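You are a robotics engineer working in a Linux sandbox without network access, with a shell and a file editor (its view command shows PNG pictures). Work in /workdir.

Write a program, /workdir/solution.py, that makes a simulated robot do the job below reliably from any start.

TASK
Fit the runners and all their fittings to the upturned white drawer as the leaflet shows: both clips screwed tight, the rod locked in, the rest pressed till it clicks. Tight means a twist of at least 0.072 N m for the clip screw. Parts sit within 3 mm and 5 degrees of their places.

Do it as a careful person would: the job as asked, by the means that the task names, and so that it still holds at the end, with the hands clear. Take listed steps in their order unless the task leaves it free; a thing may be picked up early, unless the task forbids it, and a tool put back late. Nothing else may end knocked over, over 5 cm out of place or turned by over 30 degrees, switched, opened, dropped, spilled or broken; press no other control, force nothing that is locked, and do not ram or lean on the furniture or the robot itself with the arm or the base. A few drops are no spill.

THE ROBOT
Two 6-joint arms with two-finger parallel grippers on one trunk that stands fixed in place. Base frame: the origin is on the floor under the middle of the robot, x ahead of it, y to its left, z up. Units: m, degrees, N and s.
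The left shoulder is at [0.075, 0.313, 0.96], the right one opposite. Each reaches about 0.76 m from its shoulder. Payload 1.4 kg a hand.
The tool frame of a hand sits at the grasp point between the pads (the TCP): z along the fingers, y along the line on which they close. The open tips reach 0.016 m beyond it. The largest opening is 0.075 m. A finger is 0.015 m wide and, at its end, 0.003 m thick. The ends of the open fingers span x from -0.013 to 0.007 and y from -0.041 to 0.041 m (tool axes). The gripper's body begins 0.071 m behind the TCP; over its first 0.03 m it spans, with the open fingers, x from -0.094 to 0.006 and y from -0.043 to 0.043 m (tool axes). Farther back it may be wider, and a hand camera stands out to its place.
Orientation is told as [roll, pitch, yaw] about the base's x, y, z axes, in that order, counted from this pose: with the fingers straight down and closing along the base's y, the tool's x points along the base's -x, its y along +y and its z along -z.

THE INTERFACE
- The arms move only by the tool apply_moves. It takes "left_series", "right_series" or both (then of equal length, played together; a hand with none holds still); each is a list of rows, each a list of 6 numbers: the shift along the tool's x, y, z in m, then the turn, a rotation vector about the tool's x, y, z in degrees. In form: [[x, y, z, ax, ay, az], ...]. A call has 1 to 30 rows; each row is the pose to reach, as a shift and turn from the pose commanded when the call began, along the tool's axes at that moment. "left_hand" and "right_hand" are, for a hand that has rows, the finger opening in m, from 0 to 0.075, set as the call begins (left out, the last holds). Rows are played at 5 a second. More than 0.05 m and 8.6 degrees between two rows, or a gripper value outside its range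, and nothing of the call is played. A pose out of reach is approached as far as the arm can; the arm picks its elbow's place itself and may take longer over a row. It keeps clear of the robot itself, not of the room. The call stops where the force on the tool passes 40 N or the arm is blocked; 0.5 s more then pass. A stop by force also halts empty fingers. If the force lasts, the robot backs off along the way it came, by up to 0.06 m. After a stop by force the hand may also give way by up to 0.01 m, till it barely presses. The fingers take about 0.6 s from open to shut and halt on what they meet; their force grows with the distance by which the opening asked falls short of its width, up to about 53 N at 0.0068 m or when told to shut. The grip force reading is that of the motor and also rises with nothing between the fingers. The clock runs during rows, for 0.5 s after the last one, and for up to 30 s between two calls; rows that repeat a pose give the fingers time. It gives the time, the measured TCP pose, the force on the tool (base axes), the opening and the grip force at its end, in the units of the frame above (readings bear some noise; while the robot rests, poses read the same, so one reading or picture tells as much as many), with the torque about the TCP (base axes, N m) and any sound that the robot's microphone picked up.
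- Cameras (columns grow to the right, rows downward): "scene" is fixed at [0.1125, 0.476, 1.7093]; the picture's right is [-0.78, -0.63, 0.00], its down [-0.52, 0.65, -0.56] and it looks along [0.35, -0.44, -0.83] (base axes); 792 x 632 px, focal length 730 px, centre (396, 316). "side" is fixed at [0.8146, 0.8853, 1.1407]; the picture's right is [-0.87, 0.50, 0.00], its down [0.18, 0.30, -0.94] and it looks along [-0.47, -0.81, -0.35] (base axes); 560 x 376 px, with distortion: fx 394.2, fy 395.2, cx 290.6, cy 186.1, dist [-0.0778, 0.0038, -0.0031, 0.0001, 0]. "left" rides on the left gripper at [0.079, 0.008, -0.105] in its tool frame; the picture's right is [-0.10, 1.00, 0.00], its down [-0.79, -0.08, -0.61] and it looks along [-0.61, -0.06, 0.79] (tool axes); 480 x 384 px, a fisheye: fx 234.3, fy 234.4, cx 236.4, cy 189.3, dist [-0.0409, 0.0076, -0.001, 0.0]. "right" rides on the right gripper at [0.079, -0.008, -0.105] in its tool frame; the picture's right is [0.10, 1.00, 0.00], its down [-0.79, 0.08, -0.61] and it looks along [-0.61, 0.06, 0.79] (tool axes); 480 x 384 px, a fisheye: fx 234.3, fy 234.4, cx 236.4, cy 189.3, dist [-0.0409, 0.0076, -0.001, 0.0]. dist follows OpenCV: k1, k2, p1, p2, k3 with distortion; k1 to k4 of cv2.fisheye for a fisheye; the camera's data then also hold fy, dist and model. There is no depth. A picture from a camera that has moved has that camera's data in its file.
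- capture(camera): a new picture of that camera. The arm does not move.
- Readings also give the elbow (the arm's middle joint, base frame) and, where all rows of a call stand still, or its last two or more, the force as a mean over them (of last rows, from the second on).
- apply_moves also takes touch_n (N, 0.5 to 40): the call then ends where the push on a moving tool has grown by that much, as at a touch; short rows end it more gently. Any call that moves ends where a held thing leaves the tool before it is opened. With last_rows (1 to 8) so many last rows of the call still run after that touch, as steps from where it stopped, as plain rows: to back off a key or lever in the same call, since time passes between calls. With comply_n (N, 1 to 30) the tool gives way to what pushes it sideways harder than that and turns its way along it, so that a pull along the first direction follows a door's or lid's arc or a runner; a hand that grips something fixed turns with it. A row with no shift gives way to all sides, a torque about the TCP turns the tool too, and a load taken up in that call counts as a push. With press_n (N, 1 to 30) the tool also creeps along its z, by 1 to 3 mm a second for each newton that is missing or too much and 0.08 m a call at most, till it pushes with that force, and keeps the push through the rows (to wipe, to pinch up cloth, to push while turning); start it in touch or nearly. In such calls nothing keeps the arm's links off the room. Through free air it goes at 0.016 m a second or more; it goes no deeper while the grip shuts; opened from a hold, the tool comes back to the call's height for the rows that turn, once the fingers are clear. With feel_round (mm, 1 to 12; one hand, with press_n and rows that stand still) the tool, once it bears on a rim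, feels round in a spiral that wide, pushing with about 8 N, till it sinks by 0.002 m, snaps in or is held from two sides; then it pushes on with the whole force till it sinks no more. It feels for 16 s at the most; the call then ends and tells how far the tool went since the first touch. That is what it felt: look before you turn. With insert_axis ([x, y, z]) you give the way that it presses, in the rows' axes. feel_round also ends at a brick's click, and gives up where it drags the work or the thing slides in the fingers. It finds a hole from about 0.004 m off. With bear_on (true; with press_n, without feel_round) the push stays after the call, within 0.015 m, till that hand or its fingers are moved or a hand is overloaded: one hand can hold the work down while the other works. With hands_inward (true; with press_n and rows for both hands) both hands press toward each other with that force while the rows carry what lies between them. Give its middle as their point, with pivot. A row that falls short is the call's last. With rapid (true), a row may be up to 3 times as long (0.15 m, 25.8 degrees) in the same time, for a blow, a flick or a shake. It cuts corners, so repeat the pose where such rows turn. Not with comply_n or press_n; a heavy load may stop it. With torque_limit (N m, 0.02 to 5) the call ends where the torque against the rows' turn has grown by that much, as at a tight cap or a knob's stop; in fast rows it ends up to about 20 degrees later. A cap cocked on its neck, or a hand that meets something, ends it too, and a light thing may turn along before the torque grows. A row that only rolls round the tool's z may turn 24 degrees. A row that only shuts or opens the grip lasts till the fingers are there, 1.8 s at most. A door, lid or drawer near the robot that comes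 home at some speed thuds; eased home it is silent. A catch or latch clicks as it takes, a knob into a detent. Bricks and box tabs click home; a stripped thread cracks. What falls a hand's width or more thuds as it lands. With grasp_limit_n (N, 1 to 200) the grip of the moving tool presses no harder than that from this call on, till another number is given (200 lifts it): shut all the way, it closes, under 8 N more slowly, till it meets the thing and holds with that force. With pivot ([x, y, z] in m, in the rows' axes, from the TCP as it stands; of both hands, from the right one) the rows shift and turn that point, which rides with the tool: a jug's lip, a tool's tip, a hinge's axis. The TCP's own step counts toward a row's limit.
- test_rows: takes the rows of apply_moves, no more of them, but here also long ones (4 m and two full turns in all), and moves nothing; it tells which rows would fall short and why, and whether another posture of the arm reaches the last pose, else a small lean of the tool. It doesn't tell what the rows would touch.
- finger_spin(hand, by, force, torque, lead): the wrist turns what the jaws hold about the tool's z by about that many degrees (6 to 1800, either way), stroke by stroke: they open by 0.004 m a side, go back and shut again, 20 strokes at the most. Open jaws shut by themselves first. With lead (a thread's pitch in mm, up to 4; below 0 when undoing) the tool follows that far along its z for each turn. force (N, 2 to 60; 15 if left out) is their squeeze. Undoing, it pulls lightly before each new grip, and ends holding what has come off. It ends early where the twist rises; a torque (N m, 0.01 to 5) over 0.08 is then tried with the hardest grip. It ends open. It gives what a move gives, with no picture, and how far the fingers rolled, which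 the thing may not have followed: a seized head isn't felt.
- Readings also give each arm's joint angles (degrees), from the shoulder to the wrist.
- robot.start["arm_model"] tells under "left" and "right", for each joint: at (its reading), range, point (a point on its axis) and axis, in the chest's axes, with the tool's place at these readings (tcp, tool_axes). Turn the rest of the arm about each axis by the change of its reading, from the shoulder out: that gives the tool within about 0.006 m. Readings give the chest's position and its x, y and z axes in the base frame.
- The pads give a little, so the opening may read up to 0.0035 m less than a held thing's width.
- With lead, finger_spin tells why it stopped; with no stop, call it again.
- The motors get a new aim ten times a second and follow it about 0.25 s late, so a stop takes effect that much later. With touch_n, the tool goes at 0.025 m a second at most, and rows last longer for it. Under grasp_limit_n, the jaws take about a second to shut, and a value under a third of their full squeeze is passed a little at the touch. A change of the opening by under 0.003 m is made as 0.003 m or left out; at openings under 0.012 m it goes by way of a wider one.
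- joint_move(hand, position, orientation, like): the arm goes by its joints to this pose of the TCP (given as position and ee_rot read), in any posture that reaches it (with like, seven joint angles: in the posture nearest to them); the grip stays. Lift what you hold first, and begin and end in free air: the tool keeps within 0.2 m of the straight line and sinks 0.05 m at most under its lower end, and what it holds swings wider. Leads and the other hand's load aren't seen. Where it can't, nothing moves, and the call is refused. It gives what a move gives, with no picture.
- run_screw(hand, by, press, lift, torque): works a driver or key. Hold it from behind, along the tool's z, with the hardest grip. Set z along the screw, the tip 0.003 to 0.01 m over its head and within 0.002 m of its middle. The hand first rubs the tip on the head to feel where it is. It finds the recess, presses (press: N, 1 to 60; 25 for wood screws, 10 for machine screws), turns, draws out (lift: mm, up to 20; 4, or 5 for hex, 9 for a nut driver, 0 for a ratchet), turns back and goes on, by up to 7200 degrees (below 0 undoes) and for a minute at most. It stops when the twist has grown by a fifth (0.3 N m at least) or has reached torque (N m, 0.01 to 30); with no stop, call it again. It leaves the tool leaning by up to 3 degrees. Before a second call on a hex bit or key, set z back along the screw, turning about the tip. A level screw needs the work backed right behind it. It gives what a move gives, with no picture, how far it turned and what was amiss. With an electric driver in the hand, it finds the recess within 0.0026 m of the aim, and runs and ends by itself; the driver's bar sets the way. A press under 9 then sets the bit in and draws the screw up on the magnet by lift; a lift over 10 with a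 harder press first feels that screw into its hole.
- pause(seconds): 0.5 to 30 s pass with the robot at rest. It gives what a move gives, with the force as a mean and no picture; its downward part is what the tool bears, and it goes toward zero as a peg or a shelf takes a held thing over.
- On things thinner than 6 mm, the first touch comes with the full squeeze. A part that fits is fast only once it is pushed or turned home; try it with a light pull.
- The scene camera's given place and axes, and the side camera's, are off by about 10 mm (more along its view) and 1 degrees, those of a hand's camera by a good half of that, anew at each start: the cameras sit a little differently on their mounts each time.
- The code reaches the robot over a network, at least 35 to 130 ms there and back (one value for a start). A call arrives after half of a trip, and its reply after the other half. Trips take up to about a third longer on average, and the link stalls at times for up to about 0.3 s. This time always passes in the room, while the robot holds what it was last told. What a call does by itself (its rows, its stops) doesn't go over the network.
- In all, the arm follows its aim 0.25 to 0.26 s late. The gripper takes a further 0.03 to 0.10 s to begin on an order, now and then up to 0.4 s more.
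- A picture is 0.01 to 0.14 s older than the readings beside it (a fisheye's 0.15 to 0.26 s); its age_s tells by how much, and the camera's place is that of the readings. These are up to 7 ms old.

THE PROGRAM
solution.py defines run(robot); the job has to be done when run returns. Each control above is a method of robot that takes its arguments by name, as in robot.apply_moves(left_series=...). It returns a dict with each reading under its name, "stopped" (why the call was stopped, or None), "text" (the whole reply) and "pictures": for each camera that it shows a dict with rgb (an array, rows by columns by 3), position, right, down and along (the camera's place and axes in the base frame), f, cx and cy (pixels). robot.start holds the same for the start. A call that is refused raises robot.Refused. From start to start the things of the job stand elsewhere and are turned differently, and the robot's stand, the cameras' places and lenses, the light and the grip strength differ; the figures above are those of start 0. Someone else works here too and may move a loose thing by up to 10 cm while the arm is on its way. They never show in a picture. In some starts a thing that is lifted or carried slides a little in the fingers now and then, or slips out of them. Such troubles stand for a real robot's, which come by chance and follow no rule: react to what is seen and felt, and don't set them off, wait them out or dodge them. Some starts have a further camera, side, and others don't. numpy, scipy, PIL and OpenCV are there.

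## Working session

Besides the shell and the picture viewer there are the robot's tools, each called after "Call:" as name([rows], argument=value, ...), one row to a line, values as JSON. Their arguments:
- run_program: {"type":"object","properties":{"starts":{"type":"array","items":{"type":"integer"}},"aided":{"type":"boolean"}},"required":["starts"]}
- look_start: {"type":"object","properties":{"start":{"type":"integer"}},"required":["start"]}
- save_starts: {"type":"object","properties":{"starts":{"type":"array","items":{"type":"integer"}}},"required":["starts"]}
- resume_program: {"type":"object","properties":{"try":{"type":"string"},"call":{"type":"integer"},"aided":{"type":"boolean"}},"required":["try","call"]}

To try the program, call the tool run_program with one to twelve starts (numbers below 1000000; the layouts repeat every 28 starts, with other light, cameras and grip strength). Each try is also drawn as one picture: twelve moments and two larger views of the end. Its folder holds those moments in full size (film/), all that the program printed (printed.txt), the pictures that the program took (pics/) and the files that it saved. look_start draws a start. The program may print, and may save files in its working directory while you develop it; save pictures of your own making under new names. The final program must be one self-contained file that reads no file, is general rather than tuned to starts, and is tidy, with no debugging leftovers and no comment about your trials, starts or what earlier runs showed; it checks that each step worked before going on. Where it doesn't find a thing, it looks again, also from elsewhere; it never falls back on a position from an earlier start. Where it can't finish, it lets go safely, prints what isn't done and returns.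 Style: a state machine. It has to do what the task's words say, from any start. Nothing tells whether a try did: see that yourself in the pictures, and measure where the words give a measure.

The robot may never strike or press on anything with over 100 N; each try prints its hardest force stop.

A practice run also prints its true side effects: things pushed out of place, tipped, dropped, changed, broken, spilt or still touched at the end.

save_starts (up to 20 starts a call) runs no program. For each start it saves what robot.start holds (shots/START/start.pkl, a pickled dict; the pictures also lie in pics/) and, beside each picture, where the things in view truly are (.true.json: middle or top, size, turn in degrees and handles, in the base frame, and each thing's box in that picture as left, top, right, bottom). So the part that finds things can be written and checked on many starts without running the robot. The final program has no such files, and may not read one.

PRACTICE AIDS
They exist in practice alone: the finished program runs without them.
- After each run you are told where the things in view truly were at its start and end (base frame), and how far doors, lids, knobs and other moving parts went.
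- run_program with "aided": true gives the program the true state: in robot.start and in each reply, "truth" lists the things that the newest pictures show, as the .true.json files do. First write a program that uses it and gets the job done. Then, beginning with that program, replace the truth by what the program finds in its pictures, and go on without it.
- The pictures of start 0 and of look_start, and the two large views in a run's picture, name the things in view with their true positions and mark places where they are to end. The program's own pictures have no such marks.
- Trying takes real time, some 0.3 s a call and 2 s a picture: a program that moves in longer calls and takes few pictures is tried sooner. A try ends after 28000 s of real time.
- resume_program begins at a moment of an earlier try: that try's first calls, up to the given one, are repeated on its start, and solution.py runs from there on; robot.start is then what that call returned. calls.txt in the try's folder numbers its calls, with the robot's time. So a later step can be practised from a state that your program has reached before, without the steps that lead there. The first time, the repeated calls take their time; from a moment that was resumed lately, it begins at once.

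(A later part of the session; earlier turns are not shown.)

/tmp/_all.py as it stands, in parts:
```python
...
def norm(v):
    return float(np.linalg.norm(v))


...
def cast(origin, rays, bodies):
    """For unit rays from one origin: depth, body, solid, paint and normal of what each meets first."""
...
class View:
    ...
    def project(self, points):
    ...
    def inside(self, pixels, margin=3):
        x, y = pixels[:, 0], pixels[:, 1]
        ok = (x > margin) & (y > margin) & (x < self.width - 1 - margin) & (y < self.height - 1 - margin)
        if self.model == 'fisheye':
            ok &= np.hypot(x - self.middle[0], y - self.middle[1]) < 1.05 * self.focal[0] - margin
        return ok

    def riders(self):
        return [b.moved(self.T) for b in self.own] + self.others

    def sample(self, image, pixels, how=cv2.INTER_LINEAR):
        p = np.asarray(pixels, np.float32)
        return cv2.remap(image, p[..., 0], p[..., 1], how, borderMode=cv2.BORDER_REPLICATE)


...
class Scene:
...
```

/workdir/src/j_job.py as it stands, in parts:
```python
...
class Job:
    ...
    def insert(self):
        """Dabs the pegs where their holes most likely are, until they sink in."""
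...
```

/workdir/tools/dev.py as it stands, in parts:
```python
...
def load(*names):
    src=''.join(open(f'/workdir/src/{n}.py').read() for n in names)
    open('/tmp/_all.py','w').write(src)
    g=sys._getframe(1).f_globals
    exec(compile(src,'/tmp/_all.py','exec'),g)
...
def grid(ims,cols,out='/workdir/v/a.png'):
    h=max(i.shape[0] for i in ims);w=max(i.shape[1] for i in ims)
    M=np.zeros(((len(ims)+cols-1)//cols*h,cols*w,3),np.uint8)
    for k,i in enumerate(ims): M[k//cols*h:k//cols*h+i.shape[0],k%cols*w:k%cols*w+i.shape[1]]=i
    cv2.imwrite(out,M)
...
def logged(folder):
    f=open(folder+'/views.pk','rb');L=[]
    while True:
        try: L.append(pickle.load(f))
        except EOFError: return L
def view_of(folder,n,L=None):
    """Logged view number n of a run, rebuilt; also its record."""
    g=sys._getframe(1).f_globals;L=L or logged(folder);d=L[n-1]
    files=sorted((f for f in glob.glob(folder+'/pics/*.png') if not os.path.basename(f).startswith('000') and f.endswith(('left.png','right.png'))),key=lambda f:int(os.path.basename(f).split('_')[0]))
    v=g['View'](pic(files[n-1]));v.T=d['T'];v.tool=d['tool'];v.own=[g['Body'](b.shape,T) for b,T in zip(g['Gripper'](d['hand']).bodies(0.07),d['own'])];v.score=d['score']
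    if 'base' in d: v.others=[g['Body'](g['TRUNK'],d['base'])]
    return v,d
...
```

```bash
cd /workdir && awk '$1>=1156 && $1<=1200' runs/031_start369/log.txt | grep view; awk '$1>=1064 && $1<=1112' runs/031_start361/log.txt | grep view; cat tools/sv.py; ls runs/031_start369/film
```

```text
 1156   view 89 #527 0.72 [1.1 -1.0 0.6 0.1 -0.1 -0.0]
 1165   view 90 #530 0.59 [-0.5 -1.3 -0.1 0.0 0.0 -0.3]
 1168   view 91 #532 0.55 [1.8 -1.2 0.2 -0.2 -0.2 -0.2]
 1173   view 92 #534 0.56 [0.9 -1.3 -0.3 0.1 0.1 0.1]
 1175   view 93 #536 0.54 [1.3 0.1 0.9 0.0 -0.2 0.0]
 1177   view 94 #538 0.71 [0.2 -0.9 -0.4 0.1 0.1 -0.2]
 1182   view 95 #540 0.59 [0.2 1.8 -0.3 -0.1 -0.1 0.3]
 1190   view 96 #543 0.46 [0.8 1.8 1.3 -0.1 -0.2 0.3]
 1194   view 97 #545 0.56 [-1.4 -1.0 0.0 -0.1 0.0 -0.1]
 1198   view 98 #547 0.62 [1.1 -0.8 0.2 -0.0 0.0 -0.1]
 1064   view 73 #479 0.68 [0.5 -0.1 0.4 0.1 -0.1 0.0]
 1072   view 74 #482 0.56 [-2.8 0.6 -0.2 -0.1 -0.1 0.0]
 1074   view 75 #484 0.56 [0.3 1.5 -0.0 -0.0 -0.0 0.1]
 1078   view 76 #486 0.55 [-0.1 -0.1 -0.1 -0.1 0.1 -0.2]
 1081   view 77 #488 0.6 [-0.5 0.8 -0.2 -0.3 -0.1 -0.0]
 1083   view 78 #490 0.53 [0.4 1.6 0.0 0.1 0.0 0.2]
 1087   view 79 #492 0.57 [-0.0 0.4 0.2 -0.1 -0.0 -0.2]
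 1091   view 80 #494 0.63 [-0.0 -1.4 0.1 -0.1 -0.0 -0.0]
 1094   view 81 #496 0.54 [-0.0 -1.1 0.2 -0.0 0.1 -0.2]
 1098   view 82 #498 0.48 [1.3 3.2 1.5 -0.2 -0.1 0.2]
 1105   view 83 #500 0.7 [0.7 1.5 0.5 -0.0 -0.0 0.2]
 1109   view 84 #502 0.59 [0.2 -2.1 1.1 -0.1 -0.2 -0.2]
"""sv.py run_start cols scale n1 n2 ...: logged views with the model's outline"""
import sys;sys.path.insert(0,'/workdir/tools');from dev import *
load('a_base','b_shapes','c_vision','d_models','e_arm','f_scene','g_space')
folder='/workdir/runs/'+sys.argv[1];L=logged(folder);scene=Scene();ims=[]
for a in sys.argv[4:]:
    n=int(a.rstrip('r'));v,d=view_of(folder,n,L);scene_of(scene,d)
    B=scene.landmarks()+scene.bodies('loose','set')
    if d['held'] is not None: B.append([p for p in scene.parts if p.name==d['part']][0].body(d['tool']@d['held']))
    im=draw(v,[] if a.endswith('r') else [outline(v,B,v.riders())[::2]],float(sys.argv[3]));cv2.putText(im,a,(3,14),0,0.5,(0,255,0),1);ims.append(im)
grid(ims,int(sys.argv[2]))
00_0s.png
01_75s.png
02_139s.png
03_278s.png
04_542s.png
05_827s.png
06_1021s.png
07_1377s.png
08_1889s.png
09_2448s.png
10_2715s.png
11_2812s.png
```

```bash
cd /workdir && export OMP_NUM_THREADS=1; python tools/sv.py 031_start369 2 1 90r 91r 94r 97r && cp v/a.png v/b.png; python tools/sv.py 031_start361 2 1 74r 75r 76r 83r
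```

```text
(no output)
```

View /workdir/v/b.png

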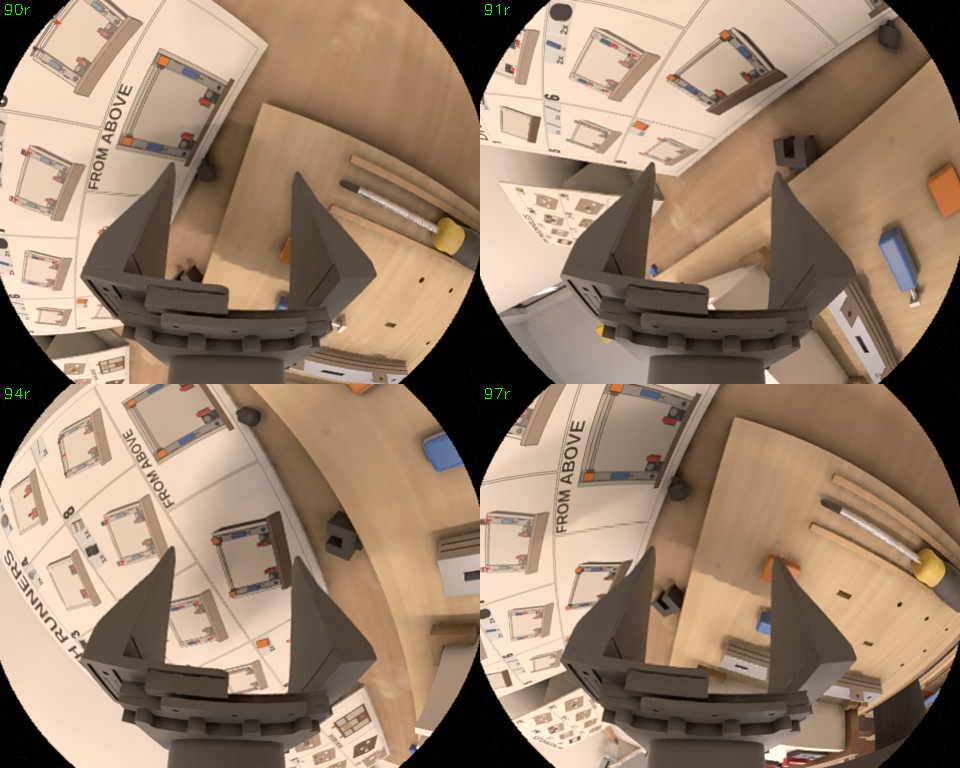

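View /workdir/v/a.png

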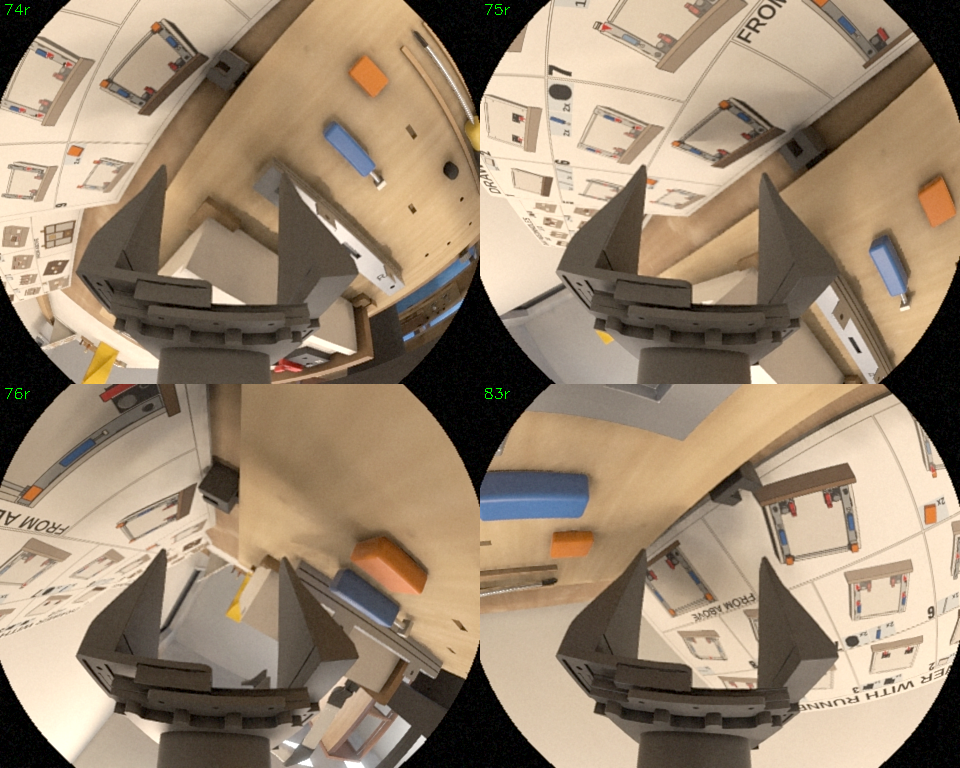

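```bash
cd /workdir && sed -n 40,70p tools/dev.py; cat src/c_vision.py | sed -n 1,75p; ls runs | tr '\n' ' '
```

```text
        v.T=d['T'];v.own=[g['Body'](b.shape,T) for b,T in zip(G[d['hand']].bodies(0.07),d['own'])];v.tag=d['tag'];v.hand=d['hand'];v.score=d['score'];v.placed=v.score>0.42;out.append(v)
    return out
def logged(folder):
    f=open(folder+'/views.pk','rb');L=[]
    while True:
        try: L.append(pickle.load(f))
        except EOFError: return L
def view_of(folder,n,L=None):
    """Logged view number n of a run, rebuilt; also its record."""
    g=sys._getframe(1).f_globals;L=L or logged(folder);d=L[n-1]
    files=sorted((f for f in glob.glob(folder+'/pics/*.png') if not os.path.basename(f).startswith('000') and f.endswith(('left.png','right.png'))),key=lambda f:int(os.path.basename(f).split('_')[0]))
    v=g['View'](pic(files[n-1]));v.T=d['T'];v.tool=d['tool'];v.own=[g['Body'](b.shape,T) for b,T in zip(g['Gripper'](d['hand']).bodies(0.07),d['own'])];v.score=d['score']
    if 'base' in d: v.others=[g['Body'](g['TRUNK'],d['base'])]
    return v,d
def scene_of(scene,d):
    for p,(s,T) in zip(scene.parts,d['parts']): p.state,p.T=s,T
    if 'table' in d: scene.follow(np.linalg.inv(d['table'])@scene.table.T) if 0 else setattr(scene,'table',type(scene.table)(scene.table.shape,d['table'],'table'));scene.ground=sys._getframe(1).f_globals['ground_heights'](d['table'])
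    return scene
def outline(view,bodies,fixed=()):
    g=sys._getframe(1).f_globals;e=g['Edges'](view,bodies,list(fixed));return view.project(e.P)
def arm_of(folder,n,L=None):
    """An Arm calibrated by the logged views up to number n, standing where it took that view."""
    g=sys._getframe(1).f_globals;L=L or logged(folder);d=L[n-1];hand=d['hand']
    A=g['Arm'].__new__(g['Arm']);A.hand,A.side,A.gripper,A.mount,A.q=hand,g['SIGN'][hand],g['Gripper'](hand),d['mount'],d['q']
    first=[e for e in L if e['hand']==hand][0];board=g['forward'](hand,first['q'])@g['inv'](first['tool'])
    A.calibration=c=g['Calibration'](hand,g['pose'](None,g['apply'](g['forward'](hand,first['q']),(0,0,0))-first['tool'][:3,3]))
    for e in L[:n]:
        if e['hand']==hand and e['score']>0.4: B=4*c.doubt(e['q']);c.learn(e['q'],0.0,e['tool'],B,np.linalg.inv(np.linalg.inv(B)+g['stiffness'](0.0004,0.1)))
    A.opening=A.width=0.075;A.bias=g['USUAL_BIAS'];A.adrift=False;A.burden=0;A.burden_at=np.zeros(3);A.heard=[];A.command=A.read=g['forward'](hand,A.q);A.rest=g['solve'](hand,g['pose'](g['DOWN'],(0.27,0.42*A.side,0.97)))
    return A

# ---------------------------------------------------------------- pictures and edge fitting

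class View:
    """A picture with its lens and the camera's pose T; own holds the bodies that ride with the camera."""

    def __init__(self, picture):
        self.rgb = np.asarray(picture['rgb'], np.float32)
        self.height, self.width = self.rgb.shape[:2]
        self.focal = vec(picture['f'], picture.get('fy', picture['f']))
        self.middle = vec(picture['cx'], picture['cy'])
        self.model = picture.get('model', 'pinhole')
        self.dist = np.asarray(picture.get('dist', np.zeros(5)), float)
        axes = np.array([picture[k] for k in ('right', 'down', 'along')], float).T
        self.T = pose(Rotation.from_matrix(axes).as_matrix(), picture['position'])
        self.own, self.others, self.colours = [], [], None
        self.gain = np.ones(3, np.float32)
        self._slopes = {}

    def slopes(self, sigma):
        if sigma not in self._slopes:
            soft = cv2.GaussianBlur(self.rgb, (0, 0), sigma)
            self._slopes[sigma] = [cv2.Scharr(soft, -1, dx, 1 - dx, scale=1 / 32) for dx in (1, 0)]
        return self._slopes[sigma]

    def _bent(self, a):
        k, a2 = self.dist, a * a
        return a * (1 + a2 * (k[0] + a2 * (k[1] + a2 * (k[2] + a2 * k[3]))))

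    def _distort(self, u):
        k1, k2, p1, p2, k3 = self.dist
        x, y = u[:, 0], u[:, 1]
        r2 = np.minimum(x * x + y * y, 2.0)
        s = 1 + r2 * (k1 + r2 * (k2 + r2 * k3))
        return np.c_[x * s + 2 * p1 * x * y + p2 * (r2 + 2 * x * x), y * s + p1 * (r2 + 2 * y * y) + 2 * p2 * x * y]

    def project(self, points):
        c = (np.atleast_2d(points) - self.T[:3, 3]) @ self.T[:3, :3]
        if self.model == 'fisheye':
            r = np.maximum(np.hypot(c[:, 0], c[:, 1]), 1e-9)
            u = c[:, :2] * (self._bent(np.minimum(np.arctan2(r, c[:, 2]), 1.8)) / r)[:, None]
        else:
            u = self._distort(c[:, :2] / np.maximum(c[:, 2:], 1e-4))
        return u * self.focal + self.middle

    def rays(self, pixels):
        u = (np.atleast_2d(pixels) - self.middle) / self.focal
        if self.model == 'fisheye':
            r = np.maximum(np.hypot(u[:, 0], u[:, 1]), 1e-9)
            a = r.copy()
            for _ in range(6):
                a += r - self._bent(a)
            c = np.c_[u * (np.sin(a) / r)[:, None], np.cos(a)]
        else:
            v = u.copy()
            for _ in range(6):
                v += u - self._distort(v)
            c = np.c_[v, np.ones(len(v))]
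            c /= np.linalg.norm(c, axis=1, keepdims=True)
        return c @ self.T[:3, :3].T

    def inside(self, pixels, margin=3):
        x, y = pixels[:, 0], pixels[:, 1]
        ok = (x > margin) & (y > margin) & (x < self.width - 1 - margin) & (y < self.height - 1 - margin)
        if self.model == 'fisheye':
            ok &= np.hypot(x - self.middle[0], y - self.middle[1]) < 1.05 * self.focal[0] - margin
        return ok

    def riders(self):
        return [b.moved(self.T) for b in self.own] + self.others

    def sample(self, image, pixels, how=cv2.INTER_LINEAR):
        p = np.asarray(pixels, np.float32)
        return cv2.remap(image, p[..., 0], p[..., 1], how, borderMode=cv2.BORDER_REPLICATE)

003_start15 004_start0 005_start15 005_start20 006_start20 007_start16 008_start10 009_start10 010_start10 010_start16 011_start16 012_start1 012_start2 012_start3 012_start4 012_start5 012_start6 012_start7 013_start10 013_start38 014_start10 014_start122 014_start150 014_start38 014_start66 014_start94 015_start196 015_start197 015_start198 015_start199 015_start200 015_start201 015_start202 015_start203 015_start204 015_start205 015_start206 015_start207 016_start196 017_start53 017_start55 017_start66 017_start83 018_start53 018_start55 018_start66 018_start83 019_start55 020_start66 021_start66 022_start53 022_start66 023_start53 024_start1 024_start30 024_start33 024_start4 025_start1 025_start30 025_start33 026_start1 026_start30 027_start0 027_start14 027_start15 027_start19 027_start22 027_start25 027_start3 027_start4 028_start0 028_start1 028_start26 029_start0 029_start26 030_start1124 030_start1134 030_start1140 030_start280 030_start283 030_start287 030_start293 030_start301 030_start302 031_start340 031_start345 031_start352 031_start355 031_start361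 031_start364 031_start366 031_start369 031_start371 031_start386 
```

```bash
cd /workdir && export OMP_NUM_THREADS=1; cat > tools/t_leaf.py <<'E'
"""ortho mosaics of the strip behind the board"""
import sys;sys.path.insert(0,'/workdir/tools');from dev import *
load('a_base','b_shapes','c_vision','d_models','e_arm','f_scene','g_space','i_find')
ims=[]
for r in sys.argv[1:]:
    folder='/workdir/runs/'+r;L=logged(folder);scene=Scene()
    x,y=np.mgrid[0.34:0.16:-0.001,0.62:-0.62:-0.001];P=np.c_[x.ravel(),y.ravel(),0*x.ravel()]
    acc=np.zeros((len(P),3));w=np.zeros(len(P))
    for n in range(1,min(len(L),36)):
        d=L[n-1]
        if d['held'] is not None or d['score']<0.45: continue
        v,d=view_of(folder,n,L);px=v.project(P);ok=v.inside(px)
        rays=P-v.T[:3,3];dist=np.linalg.norm(rays,axis=1);ok&=dist<0.45
        i=np.flatnonzero(ok)
        if not len(i): continue
        depth=cast(v.T[:3,3],rays[i]/dist[i,None],[scene.board,scene.drawer]+v.riders())[0];ok[i[depth<dist[i]]]=False
        c=v.sample(v.rgb,px.reshape(*x.shape,2)).reshape(-1,3);k=ok/dist**8
        acc+=c*k[:,None];w+=k
    im=(acc/np.maximum(w,1e-9)[:,None]).reshape(*x.shape,3).astype(np.uint8)[:,:,::-1].copy()
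    for xx in(235,285): im[340-xx,::8]=(0,0,255)
    cv2.putText(im,r,(3,14),0,0.5,(0,255,0),1);ims.append(im)
grid(ims,1)
E
python tools/t_leaf.py 031_start361 031_start369 031_start340 031_start352 031_start371 031_start386
```

```text
(no output)
```

View /workdir/v/a.png

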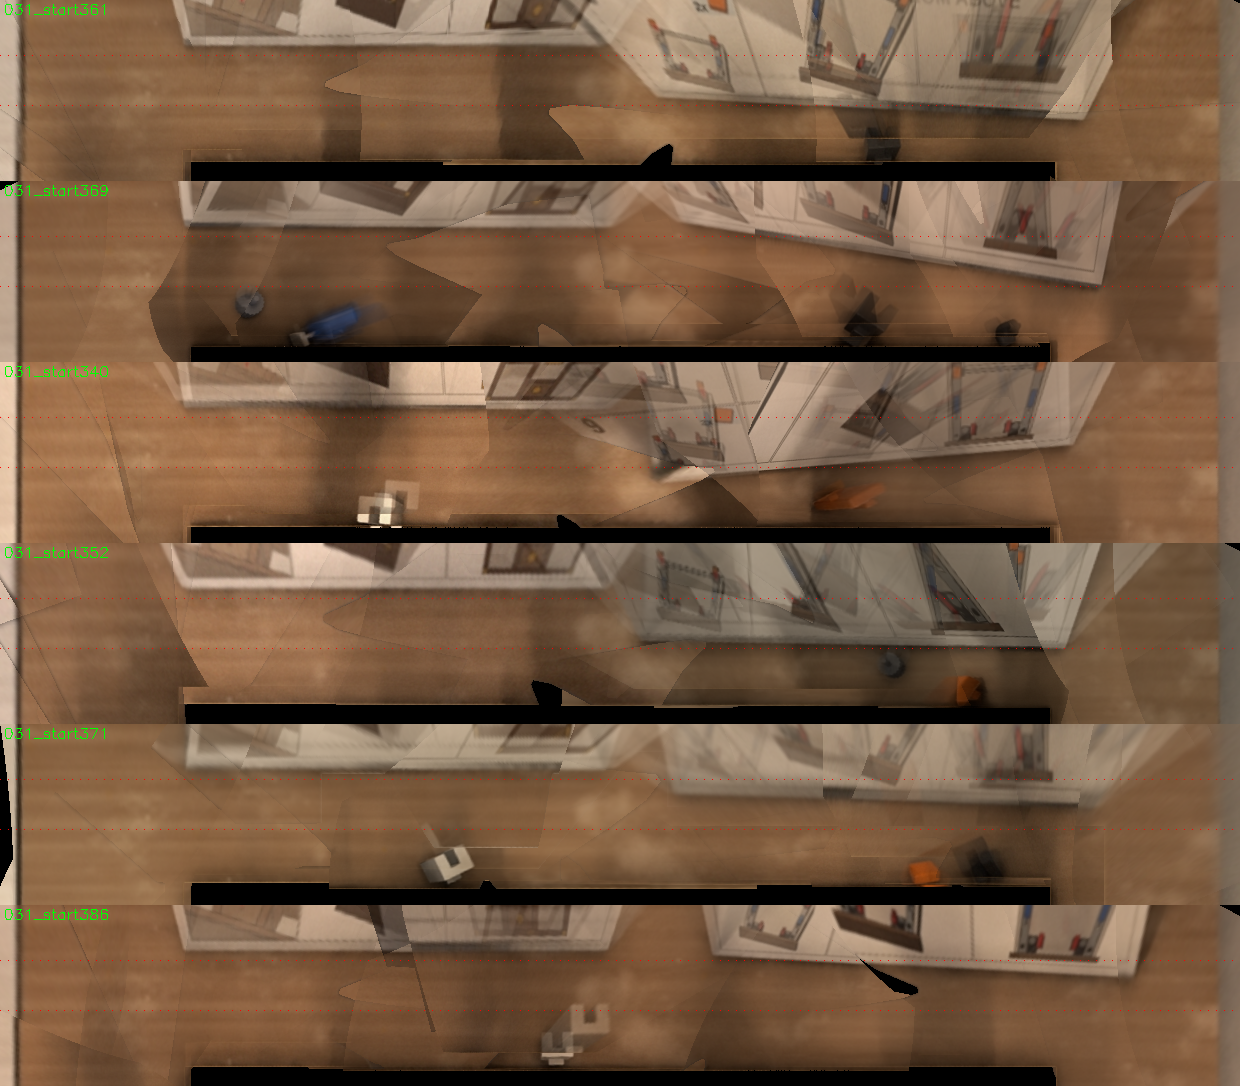

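```bash
cd /workdir && export OMP_NUM_THREADS=1; grep -h "runner" runs/027_start15/log.txt | head -20; grep -c "left the tool" runs/02[4-9]*/log.txt runs/030*/log.txt | grep -v ":0"; cat tools/t_remedy.py tools/t_new.py | head -120
```

```text
   66 missing (left wheel left runner)
   76 sighting ((left wheel 0.68) (left runner -0.01)) 0.08 tilt 90/90 ERR[-0.4 0.3 -0.7]
   86 sighting ((left runner 0.71)) 0.04 tilt 91/90 ERR[-9.9 -2.6 -1.1]
   92 sighting ((left runner 0.87)) 0.08 tilt 89/90 ERR[-0.4 0.3 -0.2]
   92 spot [205.7 356.9 7.0] -1 left runner
 1285 == right runner slot 0 #586 [0.0 -212.0 33.8] tilt 0
 1326 == left runner loose 0 #606 [207.6 367.3 12.8] tilt 89
 1373 sighting ((left runner 0.68)) 0.17 tilt 91/90 ERR[1.7 -2.1 -1.6]
 1373 == left runner loose 1 #628 [-28.3 233.9 29.4] tilt 91
 1378 == left runner lost 2 #630 [-28.3 233.9 29.4] tilt 91
 1388 sighting ((left runner 0.46)) 0 tilt 91/90 ERR[2.0 5.3 0.4]
 1392 sighting ((left runner 0.48)) 0.03 tilt 148/90 ERR[-1.2 2.4 -0.9]
 1399 sighting ((left runner 0.57)) 0.04 tilt 91/90 ERR[-0.7 1.2 1.1]
 1399 spot [-49.1 231.1 25.0] -0.7 left runner
 1399 == left runner loose 3 #640 [-30.7 237.2 32.1] tilt 91
 1406 == left runner lost 4 #642 [-30.7 237.2 32.1] tilt 91
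 1415 sighting ((left runner 0.69)) 0.05 tilt 92/90 ERR[0.0 -1.0 -0.2]
 1415 spot [-46.1 232.1 25.0] -1.1 left runner
 1415 == left runner loose 5 #648 [-30.0 235.0 30.8] tilt 92
 1421 == left runner lost 6 #650 [-30.0 235.0 30.8] tilt 92
runs/027_start0/log.txt:4
runs/027_start15/log.txt:1
runs/027_start19/log.txt:2
runs/027_start3/log.txt:1
runs/030_start301/log.txt:1
import sys;sys.path.insert(0,'/workdir/tools');exec(open('/workdir/tools/t_new.py').read().split("if __name__")[0])
def note_part(j): pass
def trial(s,seed):
    global scene
    scene=Scene();c,things=LL[s];board=pose(None,c);rng=np.random.default_rng(seed+s)
    j=Job.__new__(Job);j.scene=scene;j.arms={h:FakeArm(h,board) for h in SIGN};j.drags=0;j.restoring=False;j.order=[];out=[]
    parts=[]
    for k,q,t in things:
        if abs(q[0])<170 and abs(q[1])>425: continue
        p=scene.part(k,'left' if q[1]>0 else 'right');lay_out(p,q,t['tilt'],rng.uniform(0,360));parts.append(p)
    rank=[k for ks in STEPS for k in ks]
    def move():
        hand,d=j.shift;M=slide(hand,d);j.drags+=1
        for p in parts:
            if p.state=='loose':
                p.T=inv(M)@p.T
                for i in range(200):
                    P=apply(p.T,p.hull)
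                    if (np.abs(P[:,0]).min()>0.1755 or np.abs(P[:,1]).min()>0.431): break
                    p.T=shifted(p.T,EX*MM*np.sign(P[:,0].mean()))
        scene.follow(M)
        for a in j.arms.values(): a.calibration.follow(M,0)
        return f'{hand[0].upper()}{d*1e3:+.0f}'
    for p in sorted(parts,key=lambda p:rank.index(p.kind.name)):
        j.part=p;o=f'{p.name}({p.body().centre()[0]*1e3:.0f},{p.body().centre()[1]*1e3:.0f}):'
        for i in range(12):
            j.grip=j.best_take(p);g=j.grip
            st=j.remedy() if g is None or g.strain>4.2 else None
            if st is None: o+=' NONE' if g is None else f' {g.strain:.1f}{"R"*g.rough}';break
            if st==j.clear: o+=' '+move()
            else: p.hooked+=1;p.T=shifted(p.T,(j.stroke[-1]-j.stroke[0])[:3,3]*0.8);o+=f' k{len(j.stroke)}/{between(j.stroke[0][:3,2],-EZ):.0f}'
        out.append(o);p.state='gone'
    o='back:'
    while j.restore(): o+=' '+move()
    print(s,round(c[0]*1e3),' | '.join(out),o,[round(scene.displaced(h)*1e3) for h in SIGN],flush=True)
for a in sys.argv[2:]: trial(int(a),int(sys.argv[1]))
import sys;sys.path.insert(0,'/workdir/tools');from dev import *
load('a_base','b_shapes','c_vision','d_models','e_arm','f_scene','g_space','i_find','h_grasp','j_job')
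def note(*a): pass
class FakeArm:
    def __init__(s,hand,board):
        s.hand=hand;s.side=SIGN[hand];s.calibration=Calibration(hand,board);s.gripper=Gripper(hand);s.mount=s.gripper.camera;s.opening=0.03
        s.rest=s.q=solve(hand,pose(DOWN,(0.27,0.42*s.side,0.97)));s.shunned=[]
def att(T):
    z=T[:3,2];return f"lean{between(z,-EZ):.0f}{'c' if T[2,0]<-0.05 else 'f'} cz{T[2,1]:.1f}"
LL=pickle.load(open('/workdir/v/loose.pkl','rb'));scene=Scene()
def lay_out(p,q,tilt,yaw):
    p.state='lost';sp=Space(scene)
    down=min([r for r in p.rests if r[1]>8],key=lambda r:abs(between(r[0],-EZ)-tilt)-0.01*r[1])[0]
    R=turn(EZ,yaw if p.kind.name!='runner' else 90)@facing(down);T=pose(R,q*MM*vec(1,1,0)-R@p.shape.centre*vec(1,1,0)-EZ*(R[2]@p.hull.T).min())
    out=EX*np.sign(q[0]) if abs(q[1])<432 else EY*np.sign(q[1]);T=shifted(T,-out*0.015*(abs(q[0])<199 and abs(q[1])<452))
    for i in range(60):
        P=apply(T,p.shape.points)
        if (P[:,2]-sp.height(P,0)).min()>-0.001: break
        T=shifted(T,out*MM)
    p.T,p.state=T,'loose';return sp
if __name__=='__main__':
  for h in SIGN: p=scene.part('clip',h);p.T,p.state=p.seat,'home'
  sp=Space(scene);j=Job.__new__(Job)
  for bx,by in((.353,-.115),(.353,.085),(.403,-.065),(.453,.035),(.503,-.115),(.503,.055),(.553,-.065),(.553,-.015)):
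    board=pose(None,(bx,by,.72));o=[]
    for h in SIGN:
        j.arm=FakeArm(h,board);j.part=scene.part('screw',h);P=j.strokes(sp)
        o.append(f"{len(P)}:"+(f"{between(P[0][:3,2],-EZ):.0f}:{math.degrees(math.atan2(P[0][1,0],P[0][0,0])):.0f}" if P else ''))
        for d in(-0.055,0.03):
            T,w=handle(j.arm,sp,d);o.append('None' if T is None else f"{att(T)[:7]} x{apply(T,GRIP_POINT)[0]*1e3:.0f} z{apply(T,GRIP_POINT)[2]*1e3:.0f}")
    print(bx,by,' | '.join(o))
```

View /workdir/shots/15/pics/000_left.png

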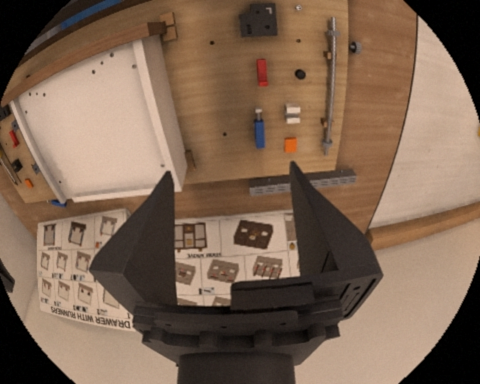

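```bash
cd /workdir && export OMP_NUM_THREADS=1; awk '$1>=78 && $1<=93' runs/027_start15/log.txt | grep view; python - <<'E'
import sys;sys.path.insert(0,'/workdir/tools');from dev import *
load('a_base','b_shapes','c_vision','d_models','e_arm','f_scene')
sc=Scene();i=[p.name for p in sc.parts].index('left runner');p=sc.parts[i]
L=logged('runs/027_start15');print(L[40]['parts'][i]);print([(d.round(2),round(m)) for d,m in p.rests],p.balance)
for p in sc.parts:
    if p.hand=='left': print(p.name,[(d.round(2).tolist(),round(m)) for d,m in p.rests])
E
grep -h -B4 "left the tool" runs/027*/log.txt runs/030*/log.txt | grep -v "view\|cover" | cut -c1-110 | head -40
```

```text
   82   view 19 #41 0.6 [-1.5 0.9 -0.1 0.3 -0.0 -0.0]
   86   view 20 #43 0.67 [-0.6 0.6 0.3 0.1 0.1 0.1]
   92   view 21 #45 0.65 [2.0 0.0 1.4 -0.0 -0.2 0.0]
  818 held 0.55 0.55 203 [0.1 -0.0 0.0 0.0 0.1 -0.0] tilt 0/0 ERR[-0.0 0.6 -0.6]
  818 sweep 1.2 19 lean80c cz0.0
  818 go 5 0
   #336 t=820 apply_moves {'stopped': 'stopped in row 5 (left hand): the held thing left the tool; the command
--
  939 reach 6 [-2.3 1.1 -7.9] [1.9 -2.7 11.4 9.5 0.6 1.6]
  952 swept [-2.3 9.4 -4.5] [2.4 2.9 0.5] TRUE([219.0 389.0 8.0] 54 91)
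  956 leave (False lean25c cz0.4 [-30.0 234.2 23.1] tilt 23)
  956 go 5 0
   #389 t=961 apply_moves {'stopped': 'stopped in row 19 (left hand): the held thing left the tool; the comman
--
 2149 leave (False lean60c cz0.0 [-30.0 241.1 31.0] tilt 90)
 2149 go 3 0
 2154 held 0.37 0.51 45 [-0.5 -0.1 -0.4 0.2 -2.4 0.1] tilt 89/90 ERR[-5.7 1.6 -8.5]
   #886 t=2158 apply_moves {'stopped': 'stopped in row 9 (left hand): the held thing left the tool; the comman
--
 2278 held 0.44 0.44 138 [-0.0 -0.1 -0.0 0.1 -0.0 -0.0] tilt 90/90 ERR[-0.5 0.1 -0.5]
 2278 sweep 1.2 9 lean60f cz0.4
 2278 go 3 0
   #936 t=2281 apply_moves {'stopped': 'stopped in row 10 (left hand): the held thing left the tool; the comma
--
 1020 stroke 2170 True 0.0076 40.7 [0.3 -4.3 -0.4] TRUE([-100.0 72.0 90.0] -149 0)
 1024 reach 0 [-1.8 -0.7 1.1] [-1.5 1.1 1.7 -0.2 -1.1 0.4]
 1029 stroke 2325 True 0.0073 42.1 [-0.3 -3.7 0.5] TRUE([-100.0 72.0 90.0] -156 0)
 1034 reach 0 [-0.1 0.6 -0.1] [-1.4 1.2 1.4 0.2 -1.4 0.9]
   #471 t=1038 apply_moves {'stopped': 'stopped in row 8 (left hand): the held thing left the tool; the comman
--
  414 stroke 2325 True 0.0076 43.1 [0.4 -2.0 -0.4] TRUE([-101.0 -73.0 90.0] -156 0)
  419 reach 0 [-0.8 -0.0 0.7] [1.5 0.1 -5.0 5.8 4.1 1.5]
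  424 stroke 2480 True 0.0076 43.7 [1.7 -5.0 0.5] TRUE([-101.0 -73.0 90.0] -158 0)
  429 reach 0 [0.5 0.1 1.3] [1.3 -0.1 -5.3 5.9 3.8 1.3]
   #185 t=434 apply_moves {'stopped': 'stopped in row 10 (right hand): the held thing left the tool; the comma
--
  735 stroke 2275 True 0.0064 49.9 [0.9 -6.8 -0.2] TRUE([-101.0 72.0 90.0] 115 0)
  741 reach 0 [-0.2 0.5 0.2] [0.8 -0.5 4.2 -1.1 -0.8 0.3]
  746 stroke 2450 True 0.006 34.4 [0.5 -7.9 -0.1] TRUE([-101.0 72.0 90.0] 114 0)
  751 reach 0 [0.1 -0.0 -0.4] [0.7 -0.4 4.1 -1.1 -1.0 0.5]
   #308 t=756 apply_moves {'stopped': 'stopped in row 10 (left hand): the held thing left the tool; the comman
--
 1151 stroke 2275 True 0.0076 39.3 [0.2 2.1 1.3] TRUE([-100.0 -73.0 90.0] -153 0)Traceback (most recent call last):
  File "<stdin>", line 3, in <module>
  File "/tmp/_all.py", line 1121, in __init__
    self.ground = ground_heights(self.table.T)
                  ^^^^^^^^^^^^^^
NameError: name 'ground_heights' is not defined
```

```bash
cd /workdir && export OMP_NUM_THREADS=1; python - <<'E'
import sys;sys.path.insert(0,'/workdir/tools');from dev import *
load('a_base','b_shapes','c_vision','d_models','e_arm','f_scene','g_space')
sc=Scene();i=[p.name for p in sc.parts].index('left runner');p=sc.parts[i]
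L=logged('runs/027_start15');print(L[40]['parts'][i]);print(p.balance)
for p in sc.parts:
    if p.hand=='left': print(p.name,[(d.round(2).tolist(),round(m)) for d,m in p.rests])
E
python tools/sv.py 027_start15 3 1 19r 20r 21r
```

```text
('loose', array([[ 0.0275,  0.0113,  0.9996,  0.1918],
       [-0.9996,  0.0004,  0.0275,  0.3669],
       [-0.    , -0.9999,  0.0113,  0.0126],
       [ 0.    ,  0.    ,  0.    ,  1.    ]]))
[-0.      0.0002  0.0111]
left clip [([-0.0, 0.0, 1.0], 70), ([0.13, 0.05, -0.99], 33), ([-1.0, -0.0, -0.0], 12), ([-0.0, -1.0, -0.0], 12), ([-0.75, -0.66, -0.0], 12), ([0.0, 1.0, 0.0], 14), ([1.0, 0.0, 0.0], 14)]
left screw [([-0.99, 0.0, -0.14], 42), ([0.0, 0.0, -1.0], 8), ([0.0, 0.0, 1.0], 27)]
left wheel [([1.0, -0.0, 0.0], 23), ([-0.0, -0.0, 1.0], 64), ([-0.66, -0.0, -0.75], 26), ([0.0, 0.0, -1.0], 14)]
left lever [([1.0, -0.0, -0.0], 13), ([-0.0, 0.0, -1.0], 11), ([-0.0, -1.0, 0.0], 31), ([-1.0, 0.0, 0.0], 7), ([-0.23, 0.0, 0.97], 32), ([-0.0, 1.0, -0.0], 31), ([0.5, -0.0, -0.86], 8)]
left runner [([0.0, -1.0, 0.0], 39), ([0.0, -0.55, 0.84], 18), ([0.0, 0.7, -0.72], 5), ([-0.0, -0.39, -0.92], 26), ([-0.0, 1.0, -0.0], 41)]
left damper [([-0.0, 1.0, -0.0], 35), ([-0.0, -1.0, 0.0], 35), ([-0.0, -0.0, -1.0], 11), ([0.0, 0.0, 1.0], 37), ([1.0, -0.0, 0.0], 11)]
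left buffer [([1.0, -0.0, 0.0], 16), ([0.93, 0.0, 0.37], 5), ([-0.0, 0.0, -1.0], 10), ([0.0, -0.0, 1.0], 43)]
left bearing [([0.0, -1.0, 0.0], 41), ([1.0, -0.0, -0.0], 34), ([-0.0, -0.0, 1.0], 41), ([-0.0, -0.59, -0.81], 14), ([-0.66, 0.0, -0.75], 15), ([-0.0, -0.0, -1.0], 9)]
rod [([-0.0, -0.0, -1.0], 79)]
left lock [([-1.0, 0.0, -0.0], 10), ([-0.48, 0.0, -0.88], 3), ([0.0, 0.0, -1.0], 25), ([-0.0, -0.0, 1.0], 63), ([-0.0, -1.0, -0.0], 12)]
```

View /workdir/v/a.png

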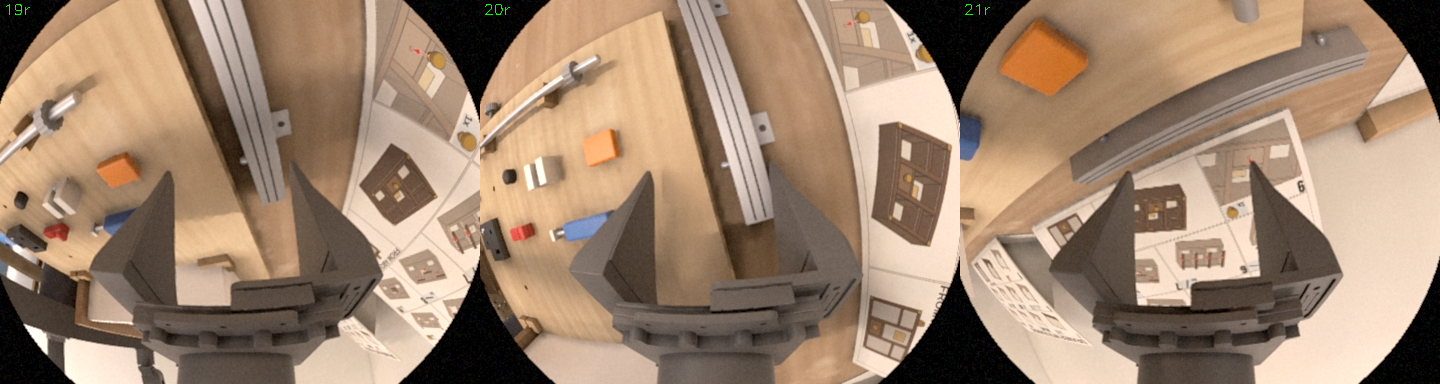

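```bash
cd /workdir && export OMP_NUM_THREADS=1; awk '$1>=1517 && $1<=1560' runs/031_start361/log.txt | grep view; sed -n 75,254p src/c_vision.py; sed -n 1,143p src/b_shapes.py | grep -n "def \|PAINTS" | head -40
```

```text
 1520   view 156 #700 0.7 [0.5 0.1 1.0 -0.0 -0.2 0.1]
 1525   view 157 #702 0.65 [0.7 -1.5 0.2 -0.0 -0.2 -0.1]
 1530   view 158 #704 0.67 [-0.7 -0.3 -0.6 -0.0 -0.2 -0.0]
 1536   view 159 #706 0.67 [-0.9 1.0 -0.6 0.0 0.0 0.0]
 1545   view 160 #708 0.71 [-0.2 0.4 -0.8 0.0 -0.0 0.0]
 1554   view 161 #712 0.7 [0.0 -0.5 -0.1 -0.1 -0.1 -0.0]
 1559   view 162 #715 0.73 [0.3 -0.0 -0.6 -0.1 -0.1 -0.1]


def shade(paint, normal):
    """The colour that a face of this paint and facing is expected to show."""
    return COLOURS[paint] * (0.68 + 0.32 * normal[:, 2:3]).astype(np.float32)


class Edges:
    """The edge points of the moving bodies that a view should show, with the colours on both sides."""

    def __init__(self, view, moving, fixed, most=900):
        eye = view.T[:3, 3]
        points, tangents, ids = [], [], []
        for b, body in enumerate(moving):
            s, R = body.shape, body.T[:3, :3]
            to_eye = (eye - body.T[:3, 3]) @ R - s.points
            f1, f2 = (to_eye * s.n1).sum(1) > 0, (to_eye * s.n2).sum(1) > 0
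            keep = np.flatnonzero((f1 != f2) | (f1 & s.crease))
            points.append(apply(body.T, s.points[keep]))
            tangents.append(s.tangents[keep] @ R.T)
            ids.append(np.c_[np.full(len(keep), b), s.owner[keep], keep])
        P, tangent, ids = np.vstack(points), np.vstack(tangents), np.vstack(ids)
        px, dist = view.project(P), np.linalg.norm(P - eye, axis=1)
        along = view.project(P + 1e-4 * tangent) - px
        length = np.linalg.norm(along, axis=1)
        keep = np.flatnonzero(view.inside(px) & (length > 0.2e-4 * view.focal[0] / dist))
        cell = np.c_[px[keep] // 2, np.arctan2(along[keep, 1], along[keep, 0]) % math.pi // 0.8, dist[keep] // 0.004]
        keep = keep[np.unique(cell @ [1, 1e3, 1e6, 1e7], return_index=True)[1]]
        if len(keep) > 2 * most:
            keep = np.random.default_rng(0).choice(keep, 2 * most, replace=False)
        P, tangent, ids, px, dist = P[keep], tangent[keep], ids[keep], px[keep], dist[keep]
        normal = np.c_[-along[keep, 1], along[keep, 0]] / length[keep, None]
        offsets = vec(-0.35, 0.35, -2.2, 2.2)
        rays = view.rays((px[None] + offsets[:, None, None] * normal[None]).reshape(-1, 2))
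        met = cast(eye, rays, list(moving) + list(fixed))
        depth, which, part, paint = (m.reshape(4, -1) for m in met[:4])
        facing = met[4].reshape(4, -1, 3)
        slack = 0.0003 + 2.0 * dist / view.focal[0]
        mine = (which[:2] == ids[:, 0]) & (part[:2] == ids[:, 1]) & (np.abs(depth[:2] - dist) < slack)
        seen = mine.any(0) & (depth[:2] > dist - slack).all(0)
        dull = (paint == PAINT['hand']) | (paint == PAINT['black'])
        alike = lambda i, j: (paint[i] == paint[j]) & ((facing[i] * facing[j]).sum(1) > 0.8) | dull[i] & dull[j]
        keep = np.flatnonzero(seen & ~alike(2, 3) & ~(alike(0, 1) & (alike(0, 2) | alike(1, 3))))
        self.view, self.P, self.tangent, self.ids = view, P[keep], tangent[keep], ids[keep]
        self.paints = paint[2:, keep]
        self.colours = [shade(paint[i, keep], facing[i, keep]) * view.gain for i in (2, 3)]
        step = self.colours[1] - self.colours[0]
        size = np.linalg.norm(step, axis=1)
        self.signed = (size > 0.22 * np.linalg.norm(self.colours[0] + self.colours[1], axis=1) / 2) \
            & ((self.paints > 0).all(0) | (self.paints == PAINT['hand']).any(0))
        self.step = np.where(self.signed[:, None], step / np.maximum(size, 1e-6)[:, None], 0.577).astype(np.float32)
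        self.crease = self.paints[0] == self.paints[1]
        self.clean = ((paint[0] == paint[2]) & (paint[1] == paint[3]))[keep]
        self.weight = np.where(self.clean, 1.0, 0.3) * np.where(self.crease, 0.5, 1.0)

    def __len__(self):
        return len(self.P)

    def place(self, M):
        P = apply(M, self.P)
        px = self.view.project(P)
        along = self.view.project(P + 1e-4 * self.tangent @ M[:3, :3].T) - px
        along /= np.maximum(np.linalg.norm(along, axis=1, keepdims=True), 1e-9)
        return P, px, np.c_[-along[:, 1], along[:, 0]]

    def response(self, pixels, normal, sigma):
        """How strongly the picture shows each expected edge at these pixels (points by places)."""
        gx, gy = (self.view.sample(g, pixels) for g in self.view.slopes(sigma))
        n = normal.astype(np.float32)[:, None, None, :]
        across, along = gx * n[..., 0] + gy * n[..., 1], gy * n[..., 0] - gx * n[..., 1]
        size = np.sqrt((across * across).sum(2))
        signed = (across * self.step[:, None]).sum(2)
        value = np.where(self.signed[:, None], size * np.clip(2.5 * signed / (size + 1e-6) + 0.25, 0, 1), size)
        return value, np.maximum(value - np.sqrt((along * along).sum(2)), 0)

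    def search(self, M, reach):
        """The nearest convincing edge across each point: its pixel, normal and weight."""
        _, px, normal = self.place(M)
        s = np.arange(-math.ceil(reach) - 1, math.ceil(reach) + 1.1, 0.5)
        value, pure = self.response(px[:, None] + s[None, :, None] * normal[:, None], normal, 0.7)
        mid = value[:, 2:-2]
        peak = (mid >= value[:, 1:-3]) & (mid > value[:, 3:-1])
        merit = pure[:, 2:-2] ** 2 / (pure[:, 2:-2] ** 2 + (4.0 * self.view.gain.mean()) ** 2)
        rank = peak * merit * (1 + 0.02 * np.minimum(mid, 25)) * np.exp(-0.5 * (s[2:-2] / (0.7 * reach)) ** 2)
        best, i = rank.argmax(1), np.arange(len(px))
        a, b, c = value[i, best], value[i, best + 2], value[i, best + 4]
        offset = s[best + 2] + np.clip(0.5 * (a - c) / np.minimum(a - 2 * b + c, -1e-6), -0.5, 0.5)
        found = px + offset[:, None] * normal
        return found, normal, merit[i, best] * peak[i, best] * self.view.inside(found, 2)

    def linear(self, M, found, normal, centre):
        """Misses in pixels, and their change with a shift and a turn about centre."""
        P = apply(M, self.P)
        px = self.view.project(P)
        G = np.stack([((self.view.project(P + 1e-5 * e) - px) * normal).sum(1) for e in np.eye(3)], 1) / 1e-5
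        return ((found - px) * normal).sum(1), np.hstack([G, np.cross(P - centre, G)])


def nudge(x, centre):
    R = exp3(x[3:])
    return pose(R, centre + x[:3] - R @ centre)


def offset_of(M, centre):
    return np.r_[apply(M, centre) - centre, log3(M[:3, :3])]


def stiffness(shift, degrees, R=np.eye(3)):
    """A prior's information matrix from its spreads along and about the axes of R."""
    spread = np.r_[np.broadcast_to(shift, 3), np.radians(np.broadcast_to(degrees, 3))]
    B = np.kron(np.eye(2), R)
    return B @ np.diag(spread ** -2.0) @ B.T


class Fit:
    """The rigid motion M that lays the moving bodies' edges on those of the pictures."""

    def __init__(self, views, moving, fixed, centre, prior, start=None, reaches=(6, 4, 2.5, 1.5), most=900):
        M = np.eye(4) if start is None else start
        self.M, self.score, self.count, self.covariance = M, 0.0, 0, np.linalg.inv(prior)
        sets, basis = [], None
        for reach in reaches:
            if basis is None or self._drift(sets, M @ inv(basis)) > 1.0:
                now, basis = [b.moved(M) for b in moving], M
                sets = [e for e in (Edges(v, now, fixed + v.riders(), most) for v in views) if len(e) > 3]
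            if not sets:
                return
            found = [e.search(M @ inv(basis), reach) for e in sets]
            for width in (0.5 * reach, 0.3 * reach, 0.25 * reach):
                H, g = prior.copy(), -prior @ offset_of(M, centre)
                pivot, misses = apply(M, centre), []
                for e, (px, normal, merit) in zip(sets, found):
                    miss, J = e.linear(M @ inv(basis), px, normal, pivot)
                    w = merit * e.weight / (1 + (miss / max(width, 0.5)) ** 2) ** 2
                    w = w / (0.35 ** 2 * (2 + len(e) / 40))
                    H += J.T @ (J * w[:, None])
                    g += J.T @ (w * miss)
                    misses.append(miss)
                M = nudge(np.linalg.solve(H, g), pivot) @ M
        self.M, self.sets, self.covariance = M, sets, np.linalg.inv(H)
        self.agree = [f[2] * np.exp(-0.5 * (miss / 0.7) ** 2) for f, miss in zip(found, misses)]
        self.count = sum(len(e) for e in sets)
        self.score = float(sum(a @ e.weight for a, e in zip(self.agree, sets)) / sum(e.weight.sum() for e in sets))

    @staticmethod
    def _drift(sets, M):
        return max(np.abs(e.view.project(apply(M, e.P)) - e.view.project(e.P)).max() for e in sets)


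def best_swings(view, moving, fixed, reach, rolls=(0,), keep=1):
    """Turns of the bodies about the camera that best lay their edges on the picture's, found by trying."""
    edges = Edges(view, moving, fixed + view.riders(), 250)
    if len(edges) < 8:
        return [np.eye(4)]
    s = np.arange(-reach, reach + 0.1, 2.0) / view.focal[0]
    grid = np.array([[a, b, math.radians(r)] for r in rolls for a in s for b in s])
    _, px, normal = edges.place(np.eye(4))
    eye, axes = view.T[:3, 3], view.T[:3, :3]
    flow = np.stack([(edges.place(nudge(np.r_[0, 0, 0, 0.01 * axes[:, k]], eye))[1] - px) / 0.01 for k in range(3)], 1)
    pure = edges.response(px[:, None] + grid @ flow, normal, 1.4)[1]
    total = edges.weight @ (pure ** 2 / (pure ** 2 + (4.0 * view.gain.mean()) ** 2))
    swings = []
    for _ in range(keep):
        best = grid[total.argmax()]
        swings.append(nudge(np.r_[0, 0, 0, axes @ best], eye))
        total[np.abs(grid - best)[:, :2].max(1) < 5 / view.focal[0]] = -1
    return swings


def best_moves(view, moving, centre, prior):
    """Some motions of the bodies that lay their edges on the picture's, found by trying ever nearer to the best ones."""
    edges, rng = Edges(view, moving, [], 120), np.random.default_rng(0)
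    _, px, normal = edges.place(np.eye(4))
    flow = np.stack([(edges.place(nudge(1e-3 * e, centre))[1] - px) / 1e-3 for e in np.eye(6)], 1)
    best = np.zeros((1, 6))
    for size, sigma in ((1.0, 4), (0.3, 2.5), (0.15, 1.6)):
        tried = np.repeat(best, 4000 // len(best), 0) + size * rng.multivariate_normal(np.zeros(6), np.linalg.inv(prior), 4000)
        pure = edges.response(px[:, None] + tried @ flow, normal, sigma)[1]
        best = tried[np.argsort(-edges.weight @ (pure ** 2 / (pure ** 2 + (12 / sigma) ** 2)))[:40]]
    return [nudge(x, centre) for x in best[:9:4]]
4:PAINTS = {
10:PAINT = {name: i for i, name in enumerate(PAINTS)}
11:COLOURS = np.array(list(PAINTS.values()), np.float32)
15:def box(paint, x0, x1, y0, y1, z0, z1):
19:def soft_box(paint, x0, x1, y0, y1, z0, z1, r):
28:def lathe(paint, x, y, profile, axis=2, sides=20):
36:def peg(paint, x, y, r, z0, z1, axis=2, sides=20):
40:def round_hole(paint, x, y, r, z):
44:def slot_hole(paint, x, y, length, width, z):
48:def mirrored(solids, side):
53:    def __init__(self, paint, V):
73:    def __init__(self, solids, spacing):
99:    def __init__(self, shape, T, name=''):
102:    def moved(self, M):
105:    def centre(self):
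109:def cast(origin, rays, bodies):
140:def _toward(rays, centre, radius):
```

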